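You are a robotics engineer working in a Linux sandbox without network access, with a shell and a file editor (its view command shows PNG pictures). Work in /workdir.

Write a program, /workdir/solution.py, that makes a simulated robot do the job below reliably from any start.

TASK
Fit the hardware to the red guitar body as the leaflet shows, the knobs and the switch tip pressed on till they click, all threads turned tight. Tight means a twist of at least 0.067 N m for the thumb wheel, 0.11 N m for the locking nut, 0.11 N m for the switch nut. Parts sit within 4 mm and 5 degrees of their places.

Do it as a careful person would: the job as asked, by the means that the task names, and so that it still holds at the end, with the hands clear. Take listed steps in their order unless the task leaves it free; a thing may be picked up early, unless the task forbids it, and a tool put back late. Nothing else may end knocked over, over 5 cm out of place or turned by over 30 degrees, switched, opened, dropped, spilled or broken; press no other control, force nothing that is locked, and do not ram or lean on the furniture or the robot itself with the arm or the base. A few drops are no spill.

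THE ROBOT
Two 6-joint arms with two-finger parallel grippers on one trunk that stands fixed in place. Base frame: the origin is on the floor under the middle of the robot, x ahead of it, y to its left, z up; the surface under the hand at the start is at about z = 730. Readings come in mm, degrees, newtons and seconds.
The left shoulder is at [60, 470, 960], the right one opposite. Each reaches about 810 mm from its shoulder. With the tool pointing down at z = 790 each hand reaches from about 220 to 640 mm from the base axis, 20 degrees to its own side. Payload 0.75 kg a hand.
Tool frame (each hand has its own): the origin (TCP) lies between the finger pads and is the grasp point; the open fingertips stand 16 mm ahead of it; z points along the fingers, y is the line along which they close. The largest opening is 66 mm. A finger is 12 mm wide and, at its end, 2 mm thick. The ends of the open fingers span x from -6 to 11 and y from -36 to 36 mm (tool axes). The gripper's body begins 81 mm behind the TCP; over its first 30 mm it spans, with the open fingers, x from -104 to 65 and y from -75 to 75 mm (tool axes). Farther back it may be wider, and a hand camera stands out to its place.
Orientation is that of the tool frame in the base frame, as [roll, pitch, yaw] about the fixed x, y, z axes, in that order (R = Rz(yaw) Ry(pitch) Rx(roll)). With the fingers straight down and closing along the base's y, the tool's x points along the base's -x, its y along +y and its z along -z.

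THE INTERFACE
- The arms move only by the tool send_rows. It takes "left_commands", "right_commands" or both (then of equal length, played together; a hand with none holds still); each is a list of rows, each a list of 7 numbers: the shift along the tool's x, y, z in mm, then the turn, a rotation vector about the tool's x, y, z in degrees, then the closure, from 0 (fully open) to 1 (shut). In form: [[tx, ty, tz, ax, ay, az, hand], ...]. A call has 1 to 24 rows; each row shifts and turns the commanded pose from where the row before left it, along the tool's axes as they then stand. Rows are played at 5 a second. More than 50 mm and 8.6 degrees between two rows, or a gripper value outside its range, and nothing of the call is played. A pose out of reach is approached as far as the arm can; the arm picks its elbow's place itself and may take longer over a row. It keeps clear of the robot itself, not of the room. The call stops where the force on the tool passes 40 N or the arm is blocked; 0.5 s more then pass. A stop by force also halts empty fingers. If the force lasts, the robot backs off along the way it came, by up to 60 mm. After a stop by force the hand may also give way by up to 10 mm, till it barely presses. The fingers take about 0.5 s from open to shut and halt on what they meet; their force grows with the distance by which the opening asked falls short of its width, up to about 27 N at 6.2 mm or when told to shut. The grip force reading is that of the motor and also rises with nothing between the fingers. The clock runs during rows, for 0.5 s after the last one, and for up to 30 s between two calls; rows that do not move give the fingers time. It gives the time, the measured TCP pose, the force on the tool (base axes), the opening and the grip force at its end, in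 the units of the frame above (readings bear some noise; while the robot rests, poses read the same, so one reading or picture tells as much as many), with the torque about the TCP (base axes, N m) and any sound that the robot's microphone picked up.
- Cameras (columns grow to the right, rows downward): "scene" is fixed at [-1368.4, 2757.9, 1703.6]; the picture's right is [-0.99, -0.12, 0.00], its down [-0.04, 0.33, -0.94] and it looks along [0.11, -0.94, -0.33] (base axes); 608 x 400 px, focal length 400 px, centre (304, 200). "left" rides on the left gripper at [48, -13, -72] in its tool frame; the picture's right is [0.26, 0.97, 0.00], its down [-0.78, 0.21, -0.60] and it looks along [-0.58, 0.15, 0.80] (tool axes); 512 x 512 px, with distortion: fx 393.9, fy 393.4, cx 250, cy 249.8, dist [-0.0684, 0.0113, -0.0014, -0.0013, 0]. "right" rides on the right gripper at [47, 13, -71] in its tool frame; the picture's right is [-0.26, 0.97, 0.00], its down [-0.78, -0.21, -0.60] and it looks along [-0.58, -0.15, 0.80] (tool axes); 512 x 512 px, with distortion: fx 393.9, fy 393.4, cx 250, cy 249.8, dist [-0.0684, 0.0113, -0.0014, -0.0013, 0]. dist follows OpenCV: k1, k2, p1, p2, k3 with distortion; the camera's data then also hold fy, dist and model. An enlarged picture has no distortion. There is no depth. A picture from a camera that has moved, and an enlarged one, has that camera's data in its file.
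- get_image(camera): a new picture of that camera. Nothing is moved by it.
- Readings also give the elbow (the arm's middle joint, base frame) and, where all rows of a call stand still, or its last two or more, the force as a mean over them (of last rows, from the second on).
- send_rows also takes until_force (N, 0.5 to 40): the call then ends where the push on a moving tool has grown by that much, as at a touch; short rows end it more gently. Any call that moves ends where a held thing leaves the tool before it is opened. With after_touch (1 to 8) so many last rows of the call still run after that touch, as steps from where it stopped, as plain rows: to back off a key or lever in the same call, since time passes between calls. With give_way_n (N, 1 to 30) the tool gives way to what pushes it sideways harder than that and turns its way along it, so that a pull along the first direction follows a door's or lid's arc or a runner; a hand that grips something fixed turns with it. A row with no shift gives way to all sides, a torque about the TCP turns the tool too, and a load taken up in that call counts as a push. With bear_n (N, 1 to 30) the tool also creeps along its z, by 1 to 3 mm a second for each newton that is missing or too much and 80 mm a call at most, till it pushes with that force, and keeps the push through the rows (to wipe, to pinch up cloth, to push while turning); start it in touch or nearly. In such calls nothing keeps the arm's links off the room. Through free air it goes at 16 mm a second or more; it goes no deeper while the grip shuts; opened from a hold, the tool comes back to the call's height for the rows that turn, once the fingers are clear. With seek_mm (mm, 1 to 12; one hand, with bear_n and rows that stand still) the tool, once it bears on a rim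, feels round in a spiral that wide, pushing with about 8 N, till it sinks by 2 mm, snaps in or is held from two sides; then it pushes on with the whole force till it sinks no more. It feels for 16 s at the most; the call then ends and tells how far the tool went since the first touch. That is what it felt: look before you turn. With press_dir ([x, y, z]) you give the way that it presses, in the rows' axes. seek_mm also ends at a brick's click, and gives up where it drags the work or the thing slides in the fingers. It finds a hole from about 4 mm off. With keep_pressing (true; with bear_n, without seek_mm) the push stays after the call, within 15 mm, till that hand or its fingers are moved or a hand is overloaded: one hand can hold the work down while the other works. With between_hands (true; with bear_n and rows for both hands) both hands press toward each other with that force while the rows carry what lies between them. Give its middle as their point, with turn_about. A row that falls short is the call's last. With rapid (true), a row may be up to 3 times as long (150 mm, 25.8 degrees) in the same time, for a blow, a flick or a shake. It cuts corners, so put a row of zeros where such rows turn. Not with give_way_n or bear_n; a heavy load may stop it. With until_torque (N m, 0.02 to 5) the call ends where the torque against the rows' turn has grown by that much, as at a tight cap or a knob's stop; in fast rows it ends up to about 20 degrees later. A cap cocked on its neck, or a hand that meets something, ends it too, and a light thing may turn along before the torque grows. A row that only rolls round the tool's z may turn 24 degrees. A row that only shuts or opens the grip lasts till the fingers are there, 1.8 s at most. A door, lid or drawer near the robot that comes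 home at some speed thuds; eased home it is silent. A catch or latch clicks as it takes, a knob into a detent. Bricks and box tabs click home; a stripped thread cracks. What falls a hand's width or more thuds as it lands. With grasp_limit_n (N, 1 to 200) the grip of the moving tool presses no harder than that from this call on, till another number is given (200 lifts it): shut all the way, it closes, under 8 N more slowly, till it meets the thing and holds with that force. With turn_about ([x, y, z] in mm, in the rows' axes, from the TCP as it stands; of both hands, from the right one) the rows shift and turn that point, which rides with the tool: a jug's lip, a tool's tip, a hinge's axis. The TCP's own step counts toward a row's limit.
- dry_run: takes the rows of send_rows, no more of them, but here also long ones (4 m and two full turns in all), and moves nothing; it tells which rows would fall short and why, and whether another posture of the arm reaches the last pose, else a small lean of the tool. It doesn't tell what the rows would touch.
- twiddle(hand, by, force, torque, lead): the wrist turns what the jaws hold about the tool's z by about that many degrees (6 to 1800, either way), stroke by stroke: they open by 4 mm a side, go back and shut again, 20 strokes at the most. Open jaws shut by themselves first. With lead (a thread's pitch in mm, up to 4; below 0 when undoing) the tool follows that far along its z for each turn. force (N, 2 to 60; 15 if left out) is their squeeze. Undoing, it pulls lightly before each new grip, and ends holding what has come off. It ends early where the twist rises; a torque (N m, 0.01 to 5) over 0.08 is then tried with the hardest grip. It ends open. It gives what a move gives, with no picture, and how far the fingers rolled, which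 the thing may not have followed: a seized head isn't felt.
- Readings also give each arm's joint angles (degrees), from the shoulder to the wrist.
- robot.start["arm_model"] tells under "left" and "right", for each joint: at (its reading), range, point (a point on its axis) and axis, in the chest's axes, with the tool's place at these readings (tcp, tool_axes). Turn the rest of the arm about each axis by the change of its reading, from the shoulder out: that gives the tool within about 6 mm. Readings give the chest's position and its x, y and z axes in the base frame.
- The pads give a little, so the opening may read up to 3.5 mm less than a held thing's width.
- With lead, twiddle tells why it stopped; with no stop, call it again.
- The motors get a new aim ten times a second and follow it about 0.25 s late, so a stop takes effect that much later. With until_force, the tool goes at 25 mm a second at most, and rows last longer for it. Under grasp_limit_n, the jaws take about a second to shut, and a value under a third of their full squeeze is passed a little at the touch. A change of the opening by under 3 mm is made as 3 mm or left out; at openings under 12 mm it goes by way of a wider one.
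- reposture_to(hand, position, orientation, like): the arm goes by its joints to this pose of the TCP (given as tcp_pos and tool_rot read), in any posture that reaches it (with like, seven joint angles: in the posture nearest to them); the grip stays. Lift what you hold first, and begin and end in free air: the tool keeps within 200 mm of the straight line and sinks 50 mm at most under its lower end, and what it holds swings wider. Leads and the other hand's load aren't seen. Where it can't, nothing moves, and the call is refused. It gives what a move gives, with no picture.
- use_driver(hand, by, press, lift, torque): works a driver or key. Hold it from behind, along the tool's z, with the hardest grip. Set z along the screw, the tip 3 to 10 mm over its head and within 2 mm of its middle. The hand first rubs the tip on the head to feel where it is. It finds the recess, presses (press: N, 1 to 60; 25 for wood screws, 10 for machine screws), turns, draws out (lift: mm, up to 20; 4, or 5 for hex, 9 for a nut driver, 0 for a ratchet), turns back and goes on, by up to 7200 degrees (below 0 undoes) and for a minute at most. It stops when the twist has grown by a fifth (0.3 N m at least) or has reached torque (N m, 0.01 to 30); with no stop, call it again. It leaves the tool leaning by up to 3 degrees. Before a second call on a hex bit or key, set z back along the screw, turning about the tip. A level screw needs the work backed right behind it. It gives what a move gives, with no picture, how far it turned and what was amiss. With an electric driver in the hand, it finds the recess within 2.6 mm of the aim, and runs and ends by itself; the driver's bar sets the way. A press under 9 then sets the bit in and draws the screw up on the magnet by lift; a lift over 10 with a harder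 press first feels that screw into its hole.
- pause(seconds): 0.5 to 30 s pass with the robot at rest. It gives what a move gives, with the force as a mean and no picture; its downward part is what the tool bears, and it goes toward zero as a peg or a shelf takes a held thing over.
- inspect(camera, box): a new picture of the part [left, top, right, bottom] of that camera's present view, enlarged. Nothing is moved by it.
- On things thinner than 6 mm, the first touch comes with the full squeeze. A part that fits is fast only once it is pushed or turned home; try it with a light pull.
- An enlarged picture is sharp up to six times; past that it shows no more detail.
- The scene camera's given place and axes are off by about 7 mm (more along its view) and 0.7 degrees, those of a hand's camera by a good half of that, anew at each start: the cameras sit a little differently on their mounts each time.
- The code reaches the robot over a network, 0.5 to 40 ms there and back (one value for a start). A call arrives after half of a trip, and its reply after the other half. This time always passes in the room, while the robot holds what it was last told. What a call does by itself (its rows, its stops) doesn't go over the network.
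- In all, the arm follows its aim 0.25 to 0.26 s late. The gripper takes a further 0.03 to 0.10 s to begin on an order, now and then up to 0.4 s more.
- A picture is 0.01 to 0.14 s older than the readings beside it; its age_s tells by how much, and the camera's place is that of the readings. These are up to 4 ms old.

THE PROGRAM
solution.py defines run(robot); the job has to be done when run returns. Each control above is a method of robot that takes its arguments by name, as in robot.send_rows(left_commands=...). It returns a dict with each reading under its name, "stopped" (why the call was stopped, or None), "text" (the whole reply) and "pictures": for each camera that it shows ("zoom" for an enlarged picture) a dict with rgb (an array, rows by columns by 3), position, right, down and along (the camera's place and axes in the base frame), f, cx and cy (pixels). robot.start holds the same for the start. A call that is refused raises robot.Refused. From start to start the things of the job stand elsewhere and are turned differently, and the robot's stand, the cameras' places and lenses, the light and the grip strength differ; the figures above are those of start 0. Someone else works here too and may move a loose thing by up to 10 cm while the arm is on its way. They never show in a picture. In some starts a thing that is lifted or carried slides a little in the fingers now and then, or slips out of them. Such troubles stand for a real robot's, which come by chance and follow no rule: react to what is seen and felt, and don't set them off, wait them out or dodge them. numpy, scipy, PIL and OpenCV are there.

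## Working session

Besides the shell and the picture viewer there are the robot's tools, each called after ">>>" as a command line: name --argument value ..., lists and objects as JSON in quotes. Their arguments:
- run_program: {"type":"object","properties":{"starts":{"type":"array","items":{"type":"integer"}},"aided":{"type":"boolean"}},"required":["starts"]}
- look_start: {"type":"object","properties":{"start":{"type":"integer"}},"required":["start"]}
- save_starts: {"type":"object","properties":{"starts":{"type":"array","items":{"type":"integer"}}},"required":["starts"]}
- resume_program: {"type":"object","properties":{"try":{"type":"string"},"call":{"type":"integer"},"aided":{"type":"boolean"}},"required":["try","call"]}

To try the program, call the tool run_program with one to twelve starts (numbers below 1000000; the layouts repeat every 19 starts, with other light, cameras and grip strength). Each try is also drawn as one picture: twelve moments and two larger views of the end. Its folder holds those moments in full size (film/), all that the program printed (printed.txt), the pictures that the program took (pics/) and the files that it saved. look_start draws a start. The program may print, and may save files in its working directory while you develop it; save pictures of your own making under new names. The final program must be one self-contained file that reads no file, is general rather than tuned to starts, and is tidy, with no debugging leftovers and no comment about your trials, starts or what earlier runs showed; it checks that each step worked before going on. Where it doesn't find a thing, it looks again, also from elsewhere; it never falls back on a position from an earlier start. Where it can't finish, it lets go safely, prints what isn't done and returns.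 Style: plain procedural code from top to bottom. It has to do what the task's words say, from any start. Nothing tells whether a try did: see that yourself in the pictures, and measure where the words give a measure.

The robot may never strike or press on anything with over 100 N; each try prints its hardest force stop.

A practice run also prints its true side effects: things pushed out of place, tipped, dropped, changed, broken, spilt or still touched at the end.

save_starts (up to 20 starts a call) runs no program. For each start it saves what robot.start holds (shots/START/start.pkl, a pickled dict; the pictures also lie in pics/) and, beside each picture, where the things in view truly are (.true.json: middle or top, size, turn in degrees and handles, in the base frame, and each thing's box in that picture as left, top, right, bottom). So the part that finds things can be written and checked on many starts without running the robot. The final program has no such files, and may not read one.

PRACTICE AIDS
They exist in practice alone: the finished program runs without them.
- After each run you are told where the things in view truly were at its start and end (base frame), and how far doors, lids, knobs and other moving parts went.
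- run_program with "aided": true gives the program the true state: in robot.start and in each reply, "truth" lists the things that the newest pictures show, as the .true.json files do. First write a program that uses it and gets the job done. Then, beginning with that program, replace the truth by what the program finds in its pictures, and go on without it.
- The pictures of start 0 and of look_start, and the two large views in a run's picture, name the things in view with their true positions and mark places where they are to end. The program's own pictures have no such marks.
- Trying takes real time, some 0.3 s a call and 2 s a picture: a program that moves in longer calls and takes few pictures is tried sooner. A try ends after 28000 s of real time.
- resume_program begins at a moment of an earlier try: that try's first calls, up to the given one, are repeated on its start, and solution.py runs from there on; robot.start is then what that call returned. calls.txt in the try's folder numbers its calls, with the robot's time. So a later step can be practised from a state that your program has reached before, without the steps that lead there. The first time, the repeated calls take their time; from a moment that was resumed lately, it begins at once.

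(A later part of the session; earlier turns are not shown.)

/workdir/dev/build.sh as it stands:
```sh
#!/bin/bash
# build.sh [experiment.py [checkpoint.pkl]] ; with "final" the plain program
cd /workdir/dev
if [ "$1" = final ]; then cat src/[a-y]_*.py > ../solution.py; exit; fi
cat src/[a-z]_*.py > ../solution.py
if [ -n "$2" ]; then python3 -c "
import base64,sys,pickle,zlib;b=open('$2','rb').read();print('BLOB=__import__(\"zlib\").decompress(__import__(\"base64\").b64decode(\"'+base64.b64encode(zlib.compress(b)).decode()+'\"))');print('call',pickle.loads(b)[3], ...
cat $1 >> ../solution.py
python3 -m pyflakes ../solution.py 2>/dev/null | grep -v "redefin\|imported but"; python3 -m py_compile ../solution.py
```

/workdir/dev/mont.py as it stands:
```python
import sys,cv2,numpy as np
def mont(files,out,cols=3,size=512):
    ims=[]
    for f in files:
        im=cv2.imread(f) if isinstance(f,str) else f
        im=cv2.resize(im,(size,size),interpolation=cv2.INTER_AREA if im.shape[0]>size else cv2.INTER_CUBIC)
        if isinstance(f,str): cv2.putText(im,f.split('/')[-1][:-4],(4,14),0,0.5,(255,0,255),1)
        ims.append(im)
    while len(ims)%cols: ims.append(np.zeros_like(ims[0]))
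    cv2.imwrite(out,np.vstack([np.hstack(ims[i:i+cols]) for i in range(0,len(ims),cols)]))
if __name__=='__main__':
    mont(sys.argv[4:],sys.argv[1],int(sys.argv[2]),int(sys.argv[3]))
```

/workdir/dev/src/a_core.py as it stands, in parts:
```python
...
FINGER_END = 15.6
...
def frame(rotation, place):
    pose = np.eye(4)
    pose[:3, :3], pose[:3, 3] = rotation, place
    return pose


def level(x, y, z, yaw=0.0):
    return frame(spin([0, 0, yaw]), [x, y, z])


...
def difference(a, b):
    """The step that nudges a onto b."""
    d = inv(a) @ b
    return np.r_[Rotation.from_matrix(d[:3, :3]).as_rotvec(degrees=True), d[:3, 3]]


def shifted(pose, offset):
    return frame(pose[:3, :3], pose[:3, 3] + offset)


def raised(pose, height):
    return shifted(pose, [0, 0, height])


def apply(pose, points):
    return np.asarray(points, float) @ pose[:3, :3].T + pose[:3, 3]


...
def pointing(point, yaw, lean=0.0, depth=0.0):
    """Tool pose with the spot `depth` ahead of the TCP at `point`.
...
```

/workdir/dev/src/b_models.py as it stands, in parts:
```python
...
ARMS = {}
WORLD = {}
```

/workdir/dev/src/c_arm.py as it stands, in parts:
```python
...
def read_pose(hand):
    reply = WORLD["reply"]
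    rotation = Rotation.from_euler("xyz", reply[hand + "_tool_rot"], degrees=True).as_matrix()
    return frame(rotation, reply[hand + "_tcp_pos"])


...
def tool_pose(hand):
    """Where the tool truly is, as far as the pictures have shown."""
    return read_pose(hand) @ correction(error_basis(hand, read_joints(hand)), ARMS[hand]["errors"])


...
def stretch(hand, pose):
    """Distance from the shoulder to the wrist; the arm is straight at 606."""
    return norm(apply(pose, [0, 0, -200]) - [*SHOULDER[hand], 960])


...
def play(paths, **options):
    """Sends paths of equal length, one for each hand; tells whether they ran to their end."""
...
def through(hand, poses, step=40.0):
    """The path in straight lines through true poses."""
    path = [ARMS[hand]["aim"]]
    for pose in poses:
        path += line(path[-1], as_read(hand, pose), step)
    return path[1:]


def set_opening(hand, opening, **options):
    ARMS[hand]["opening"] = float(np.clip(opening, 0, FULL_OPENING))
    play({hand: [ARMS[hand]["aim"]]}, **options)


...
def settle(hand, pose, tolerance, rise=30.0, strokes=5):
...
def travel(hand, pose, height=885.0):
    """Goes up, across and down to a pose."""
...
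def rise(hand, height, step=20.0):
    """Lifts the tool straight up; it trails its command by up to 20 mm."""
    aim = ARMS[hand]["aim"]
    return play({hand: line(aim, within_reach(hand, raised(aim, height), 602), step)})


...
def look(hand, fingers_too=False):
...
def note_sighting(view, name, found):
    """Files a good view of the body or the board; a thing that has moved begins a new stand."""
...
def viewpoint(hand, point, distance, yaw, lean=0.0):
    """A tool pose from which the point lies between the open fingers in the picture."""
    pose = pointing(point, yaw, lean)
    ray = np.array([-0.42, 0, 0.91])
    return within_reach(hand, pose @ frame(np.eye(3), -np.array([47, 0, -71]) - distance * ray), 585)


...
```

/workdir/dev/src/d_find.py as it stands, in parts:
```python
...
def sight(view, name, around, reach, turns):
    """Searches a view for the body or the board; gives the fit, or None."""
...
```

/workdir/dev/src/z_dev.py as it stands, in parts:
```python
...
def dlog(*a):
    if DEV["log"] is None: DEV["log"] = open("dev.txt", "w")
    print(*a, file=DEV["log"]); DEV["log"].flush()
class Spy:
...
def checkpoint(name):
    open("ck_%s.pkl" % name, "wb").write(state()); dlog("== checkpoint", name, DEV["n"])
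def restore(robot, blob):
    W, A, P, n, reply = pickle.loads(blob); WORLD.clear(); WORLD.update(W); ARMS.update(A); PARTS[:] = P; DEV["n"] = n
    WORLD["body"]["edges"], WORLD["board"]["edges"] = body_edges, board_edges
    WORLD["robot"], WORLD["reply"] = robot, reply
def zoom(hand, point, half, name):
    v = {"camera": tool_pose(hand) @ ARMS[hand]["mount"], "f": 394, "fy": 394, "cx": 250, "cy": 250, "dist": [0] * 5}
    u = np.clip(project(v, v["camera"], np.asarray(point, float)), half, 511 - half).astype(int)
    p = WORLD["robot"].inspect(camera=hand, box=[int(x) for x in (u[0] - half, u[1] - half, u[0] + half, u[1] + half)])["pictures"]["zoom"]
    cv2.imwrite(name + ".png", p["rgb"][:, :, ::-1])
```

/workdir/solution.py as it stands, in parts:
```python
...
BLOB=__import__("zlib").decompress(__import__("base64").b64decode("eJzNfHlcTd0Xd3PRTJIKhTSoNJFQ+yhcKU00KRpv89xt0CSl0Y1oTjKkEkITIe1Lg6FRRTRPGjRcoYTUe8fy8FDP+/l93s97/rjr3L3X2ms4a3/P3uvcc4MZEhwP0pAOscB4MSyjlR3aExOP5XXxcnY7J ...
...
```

>>> resume_program --try "013_start3" --call 39 --aided true

```text
start 3: the program ran to its end; ended at 97 s after 25 calls; force stops 0; side effects: none; picture: runs/014_start3/film.png
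truly, at the start (base frame, mm): open-coil pickup middle [412.0, 274.0, 742.0], turned -54.0 degrees; pickup ring middle [602.0, -418.0, 749.0], turned -107.0 degrees; covered pickup middle [470.0, 378.0, 742.0], turned -70.0 degrees; pickup ring middle [574.0, -514.0, 749.0], turned -107.0 degrees; guitar bridge middle [620.0, 243.0, 736.0], turned -80.0 degrees; tailpiece middle [582.0, 336.0, 737.0], turned -125.0 degrees; switch washer middle [522.0, -373.0, 748.0], turned -107.0 degrees; thumb wheel middle [468.0, -342.0, 749.0], turned -107.0 degrees; locking nut middle [436.0, -450.0, 746.0], turned -107.0 degrees; thumb wheel middle [452.0, -396.0, 749.0], turned -107.0 degrees; locking nut middle [420.0, -504.0, 746.0], turned -107.0 degrees; volume knob middle [411.0, -325.0, 747.0], turned -107.0 degrees; volume knob middle [379.0, -433.0, 747.0], turned -107.0 degrees; tone knob middle [395.0, -379.0, 747.0], turned -107.0 degrees; tone knob middle [363.0, -486.0, 747.0], turned -107.0 degrees; switch nut middle [502.0, -440.0, 751.0], turned -107.0 degrees
truly, at the end (base frame, mm): open-coil pickup middle [412.0, 274.0, 742.0], turned -54.0 degrees; pickup ring middle [602.0, -418.0, 749.0], turned -107.0 degrees; covered pickup middle [470.0, 378.0, 742.0], turned -70.0 degrees; pickup ring middle [574.0, -514.0, 749.0], turned -107.0 degrees; switch washer middle [522.0, -373.0, 748.0], turned -107.0 degrees; thumb wheel middle [468.0, -342.0, 749.0], turned -107.0 degrees; locking nut middle [436.0, -450.0, 746.0], turned -107.0 degrees; thumb wheel middle [452.0, -396.0, 749.0], turned -107.0 degrees; locking nut middle [420.0, -504.0, 746.0], turned -107.0 degrees; volume knob middle [411.0, -325.0, 747.0], turned -107.0 degrees; volume knob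 middle [379.0, -433.0, 747.0], turned -107.0 degrees; tone knob middle [395.0, -379.0, 747.0], turned -107.0 degrees; tone knob middle [363.0, -486.0, 747.0], turned -107.0 degrees; switch nut middle [502.0, -440.0, 751.0], turned -107.0 degrees; switch tip middle [483.0, -502.0, 749.0], turned -107.0 degrees; valve middle [453.0, 475.0, 779.0], turned -90.0 degrees
```

```bash
cd /workdir; cat runs/014_start3/dev.txt | cut -c1-150; python3 dev/mont.py pics/m1.png 3 400 runs/014_start3/z[12].png $(ls runs/014_start3/f0*.jpg | head -1)
```

```text
#40 66s   l [522.2, 15.2, 831.0] F[2.0, -1.7, 2.9] Mz-0.02 o23.8/0.0  
#41 67s   l [517.1, 12.2, 803.6] F[2.4, -1.0, 2.8] Mz-0.04 o23.8/0.0  
#42 69s   l [518.6, 13.2, 802.3] F[0.5, 0.6, 3.0] Mz-0.03 o23.8/0.0  
#43 70s   l [517.8, 13.3, 801.6] F[-4.8, 4.2, 2.7] Mz0.02 o23.8/0.1  
#44 72s   l [521.2, 10.8, 808.9] F[1.0, -1.1, 3.4] Mz0.0 o23.8/0.0  
#45 73s   l [518.9, 12.8, 802.8] F[1.5, -0.9, 3.3] Mz0.0 o23.8/0.1  
#46 74s   l [518.4, 12.4, 803.7] F[0.7, -0.1, 10.1] Mz-0.01 o4.3/30.6  
#48 76s   l [515.7, 14.4, 803.9] F[20.7, -17.0, 0.1] Mz0.04 o4.3/30.9  
   tool [510.83  11.29 799.44] lag [18.56  5.39 -0.09]
#49 77s   l [503.9, 21.9, 803.3] F[21.5, -12.6, -0.3] Mz0.03 o4.3/31.0  
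   tool [499.2   18.88 798.96] lag [28.51 16.26 -0.76]
#50 79s   l [475.0, 16.4, 800.1] F[-1.5, 1.4, 0.1] Mz0.0 o0.0/23.8 stopped in row 3 (left hand): the held thing left the tool; the commanded pose is n
   tool [470.41  13.85 795.82] lag [0. 0. 0.]
#51 80s   l [447.1, 8.7, 800.3] F[8.1, -6.8, -2.1] Mz-0.14 o0.0/23.2  
   tool [442.6    6.54 796.07] lag [15.25  9.87 -3.86]
#52 82s   l [423.3, 3.6, 799.9] F[7.9, -8.2, -2.2] Mz-0.02 o0.0/24.9  
   tool [418.9    1.72 795.75] lag [13.25  8.21 -4.29]
#53 83s   l [389.5, -6.4, 794.3] F[6.0, -9.1, -4.3] Mz0.0 o0.0/24.2  
   tool [385.16  -7.84 790.21] lag [ 1.28  1.66 -9.92]
#54 84s   l [369.1, -9.3, 795.0] F[5.5, -8.3, -4.1] Mz0.0 o0.0/24.2  
   tool [364.92 -10.49 790.99] lag [ 2.73  2.24 -9.24]
#55 85s   l [348.1, -11.9, 795.6] F[5.8, -9.8, -4.4] Mz-0.01 o0.0/24.2  
   tool [344.08 -12.84 791.65] lag [ 3.6   3.13 -8.65]
#56 86s   l [325.8, -13.5, 794.2] F[3.1, -4.0, -5.0] Mz0.04 o0.0/24.2  
   tool [321.92 -14.14 790.3 ] lag [  3.2    5.03 -10.05]
#57 87s   l [303.2, -20.4, 794.7] F[6.1, -8.5, -3.8] Mz0.03 o0.0/24.3  
   tool [299.48 -20.83 790.9 ] lag [ 2.53  1.64 -9.54]
#59 88s   l [303.1, -20.3, 794.8] F[4.7, -9.1, -4.8] Mz0.01 o0.0/24.5  
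#60 89s   l [303.2, -20.1, 795.0] F[5.2, -8.3, -4.4] Mz0.01 o29.9/0.0  
#61 90s   l [301.0, -16.1, 870.5] F[-0.3, -0.6, -4.5] Mz0.0 o29.9/0.2  
#62 93s   l [275.5, 44.2, 988.1] F[4.2, -7.8, 2.4] Mz-0.02 o66.1/0.1  
    f0063_1 body 157 0.11 [-0.14  1.45  0.58 -4.36  2.36  9.64] [ 250.75 -100.16  788.03] 3.7
    f0063_2 body 189 0.08 [-0.73 -0.1   0.57 -0.88 -1.    5.43] [266.52 -43.05 783.66] -11.3
    f0063_3 body 180 0.09 [-1.78  2.62 -1.65  3.2  -0.43 -6.56] [263.39 -90.05 771.78] 1.4
#64 97s   l [287.6, 326.6, 944.4] F[1.0, 0.2, 3.7] Mz-0.02 o66.1/0.0  
== checkpoint pulled 64
```

View /workdir/pics/m1.png

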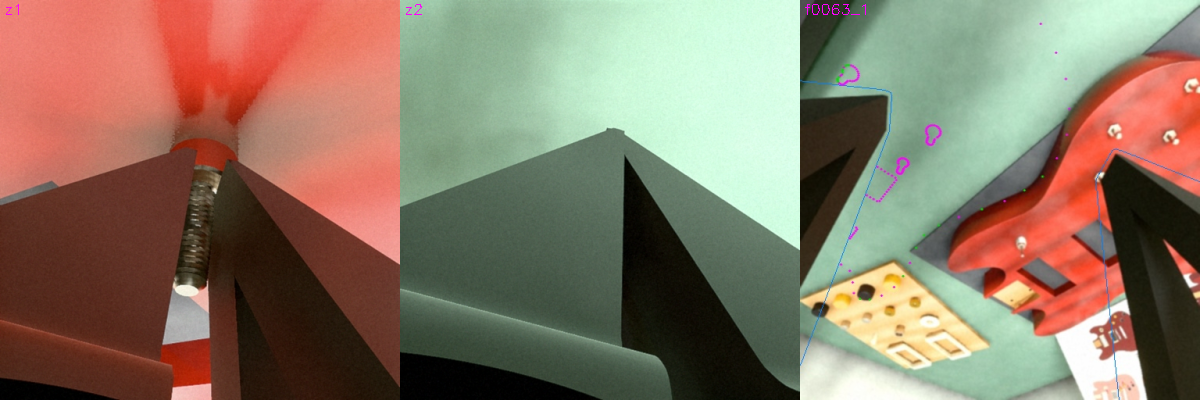

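```bash
cd /workdir/dev; cat > x2.py <<'E'
def run(robot):
    restore(Spy(robot), BLOB)
    G = WORLD["body"]["pose"]; h = "left"
    p = apply(G, [-37, 0, 7]); yaw = -82
    ARMS[h]["opening"] = 24
    P = pointing(p, yaw, 30, FINGER_END) @ frame(np.eye(3), [0, 0, 0]); dlog(stretch(h, P))
    travel(h, raised(P, 30)); settle(h, P, 1.0)
    set_opening(h, 0)
    zoom(h, p, 120, "z1")
    D = np.array([335 - 555, -35 - 5, 0])
    for s in np.arange(1, 11) / 10:
        q = p + D * s
        if not play({h: through(h, [pointing(q, yaw, 30 - 12 * s, FINGER_END)], 8)}): break
        dlog("   tool", tool_pose(h)[:3, 3], "lag", read_pose(h)[:3, 3] - ARMS[h]["aim"][:3, 3])
    zoom(h, apply(tool_pose(h), [0, 0, 10]), 120, "z2")
    ARMS[h]["aim"] = read_pose(h); play({h: [ARMS[h]["aim"]]})
    set_opening(h, 30); rise(h, 80); ARMS[h]["opening"] = 66
    G = shifted(G, D); WORLD["body"]["stand"] = None; WORLD["body"]["tilt"] = 2
    travel(h, viewpoint(h, apply(G, [-20, 0, 0]), 300, -60, 0))
    v = look(h); f = sight(v, "body", G, 80, range(-30, 31, 3))
    if f: note_sighting(v, "body", f); dlog(difference(level(0, 0, 0), WORLD["body"]["pose"]))
    travel("left", pointing([290, 330, 940], 0))
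    checkpoint("pulled")
E
./build.sh x2.py ../runs/013_start3/ck_cal.pkl
```

```text
call 39
```

>>> resume_program --try "013_start3" --call 39 --aided true

```text
start 3: the program ran to its end; ended at 89 s after 19 calls; force stops 0; side effects: none; picture: runs/015_start3/film.png
truly, at the start (base frame, mm): open-coil pickup middle [412.0, 274.0, 742.0], turned -54.0 degrees; pickup ring middle [602.0, -418.0, 749.0], turned -107.0 degrees; covered pickup middle [470.0, 378.0, 742.0], turned -70.0 degrees; pickup ring middle [574.0, -514.0, 749.0], turned -107.0 degrees; guitar bridge middle [620.0, 243.0, 736.0], turned -80.0 degrees; tailpiece middle [582.0, 336.0, 737.0], turned -125.0 degrees; switch washer middle [522.0, -373.0, 748.0], turned -107.0 degrees; thumb wheel middle [468.0, -342.0, 749.0], turned -107.0 degrees; locking nut middle [436.0, -450.0, 746.0], turned -107.0 degrees; thumb wheel middle [452.0, -396.0, 749.0], turned -107.0 degrees; locking nut middle [420.0, -504.0, 746.0], turned -107.0 degrees; volume knob middle [411.0, -325.0, 747.0], turned -107.0 degrees; volume knob middle [379.0, -433.0, 747.0], turned -107.0 degrees; tone knob middle [395.0, -379.0, 747.0], turned -107.0 degrees; tone knob middle [363.0, -486.0, 747.0], turned -107.0 degrees; switch nut middle [502.0, -440.0, 751.0], turned -107.0 degrees
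truly, at the end (base frame, mm): open-coil pickup middle [412.0, 274.0, 742.0], turned -54.0 degrees; pickup ring middle [602.0, -418.0, 749.0], turned -107.0 degrees; covered pickup middle [470.0, 378.0, 742.0], turned -70.0 degrees; pickup ring middle [574.0, -514.0, 749.0], turned -107.0 degrees; switch washer middle [522.0, -373.0, 748.0], turned -107.0 degrees; thumb wheel middle [468.0, -342.0, 749.0], turned -107.0 degrees; locking nut middle [436.0, -450.0, 746.0], turned -107.0 degrees; thumb wheel middle [452.0, -396.0, 749.0], turned -107.0 degrees; locking nut middle [420.0, -504.0, 746.0], turned -107.0 degrees; volume knob middle [411.0, -325.0, 747.0], turned -107.0 degrees; volume knob middle [379.0, -433.0, 747.0], turned -107.0 degrees; tone knob middle [395.0, -379.0, 747.0], turned -107.0 degrees; tone knob middle [363.0, -486.0, 747.0], turned -107.0 degrees; switch nut middle [502.0, -440.0, 751.0], turned -107.0 degrees; switch tip middle [483.0, -502.0, 749.0], turned -107.0 degrees; valve middle [453.0, 475.0, 779.0], turned -90.0 degrees
```

```bash
cd /workdir; R=$(ls -d runs/* | tail -1); cat $R/dev.txt | cut -c1-130; python3 dev/mont.py pics/m1.png 3 400 $R/z[12].png $(ls $R/f0*.jpg | head -1)
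```

```text
569.681004382863
#40 66s   l [525.8, 18.6, 831.9] F[1.5, -1.1, 2.7] Mz-0.12 o23.8/0.0  
#41 68s   l [522.4, 15.8, 804.8] F[2.2, -1.7, 2.2] Mz-0.12 o23.8/0.0  
#42 69s   l [523.6, 16.5, 804.0] F[2.8, -1.2, 3.1] Mz-0.15 o23.8/0.0  
#43 71s   l [523.0, 15.5, 805.1] F[2.4, -2.0, 3.1] Mz-0.11 o23.8/0.1  
#44 72s   l [523.1, 16.0, 805.2] F[-8.9, 7.4, 6.7] Mz0.12 o4.1/30.8  
#46 73s   l [520.2, 18.3, 805.4] F[22.9, -16.1, 0.4] Mz0.06 o4.3/30.8  
   tool [513.6   15.72 798.77] lag [18.92  7.02  0.48]
#47 74s   l [510.7, 23.8, 805.4] F[23.2, -13.8, 0.5] Mz0.14 o4.3/30.6  
   tool [504.28  21.24 799.02] lag [31.47 16.98  0.55]
#48 75s   l [498.8, 28.4, 805.1] F[25.0, -11.3, -1.0] Mz0.12 o4.3/31.1  
   tool [492.52  25.88 798.98] lag [41.65 26.07  0.32]
#49 76s   l [486.6, 31.5, 805.1] F[21.7, -8.8, 0.5] Mz0.03 o4.3/31.0  
   tool [480.5   29.07 799.2 ] lag [51.56 33.67  0.38]
#50 77s   l [473.8, 32.5, 805.0] F[23.3, -7.8, -0.4] Mz0.01 o4.3/30.5  
   tool [467.96  30.22 799.34] lag [60.89 39.19  0.34]
#51 79s   l [461.3, 33.3, 804.8] F[-4.3, 2.8, 0.3] Mz0.03 o4.3/30.7 stopped in row 3 (left hand): the arm was blocked; the command
#53 80s   l [461.4, 33.3, 804.8] F[-4.1, 3.8, -0.1] Mz0.03 o4.3/30.8  {'stops so far': 1}
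#54 81s   l [461.8, 33.1, 804.9] F[1.0, -1.9, 0.7] Mz-0.03 o30.2/0.1  {'stops so far': 1}
#55 82s   l [459.8, 35.3, 869.4] F[0.2, -1.2, -4.2] Mz0.06 o30.2/0.1  {'stops so far': 1}
#56 85s   l [277.4, 32.8, 981.3] F[2.9, -6.2, 2.6] Mz-0.01 o66.1/0.0  {'stops so far': 1}
    f0057_1 body 239 0.16 [ 1.96 -2.13  2.57 -8.78 -2.02  7.9 ] [318.63  25.86 785.87] 2.7
    f0057_2 body 174 0.06 [-0.24  0.09  1.74 -0.39 -4.22  2.73] [263.82 -51.31 780.97] -10.1
    f0057_3 body 340 0.18 [-1.97 -1.11 -0.18  3.41 -3.4  -6.03] [357.06  14.2  771.9 ] 30.0
#58 89s   l [287.2, 326.7, 944.7] F[0.8, 0.4, 2.1] Mz0.0 o66.1/0.0  {'stops so far': 1}
== checkpoint pulled 58
```

View /workdir/pics/m1.png

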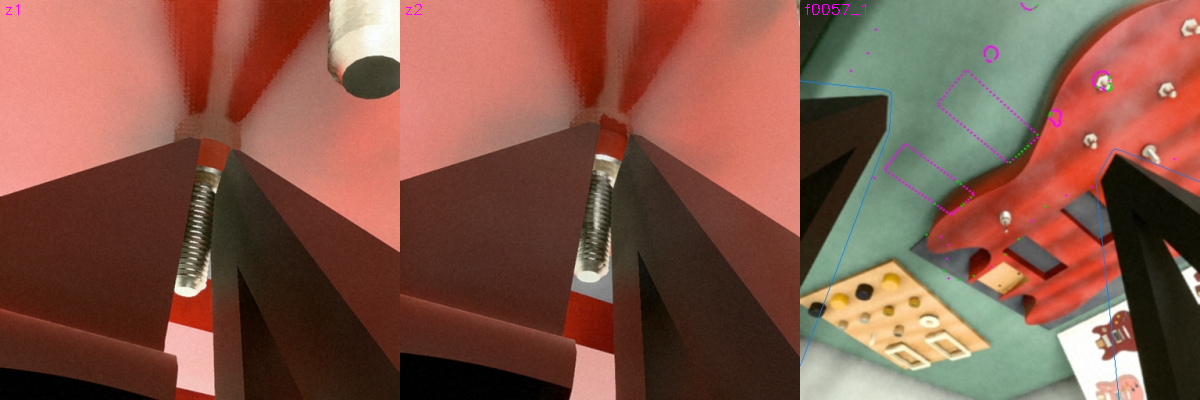

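```bash
cd /workdir; ls; ls dev dev/src runs; cat dev/build.sh; wc -l dev/src/*
```

```text
__pycache__
dev
pics
runs
shots
solution.py
start0
dev:
ba.py
base0.py
build.sh
fba.py
gba.pkl
gba.py
gba2.pkl
gtop.png
kin.py
mont.py
nba.py
outline0.npy
outline1.npy
src
t1.py
t2.py
t3.py
t4.py
t5.py
t6.py
t7.py
t8.py
t9.py
vis0.py
x1.py
x2.py

dev/src:
a_core.py
b_models.py
c_arm.py
d_find.py
z_dev.py

runs:
002_start1
003_start0
004_start0
005_start0
006_start1
007_start1
008_start3
009_start3
010_start3
011_start3
012_start3
013_start3
014_start3
015_start3
#!/bin/bash
# build.sh [experiment.py [checkpoint.pkl]] ; with "final" the plain program
cd /workdir/dev
if [ "$1" = final ]; then cat src/[a-y]_*.py > ../solution.py; exit; fi
cat src/[a-z]_*.py > ../solution.py
if [ -n "$2" ]; then python3 -c "
import base64,sys,pickle,zlib;b=open('$2','rb').read();print('BLOB=__import__(\"zlib\").decompress(__import__(\"base64\").b64decode(\"'+base64.b64encode(zlib.compress(b)).decode()+'\"))');print('call',pickle.loads(b)[3],file=sys.stderr)" >> ../solution.py; fi
cat $1 >> ../solution.py
python3 -m pyflakes ../solution.py 2>/dev/null | grep -v "redefin\|imported but"; python3 -m py_compile ../solution.py
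  291 dev/src/a_core.py
  178 dev/src/b_models.py
  287 dev/src/c_arm.py
   15 dev/src/d_find.py
   53 dev/src/z_dev.py
  824 total
```

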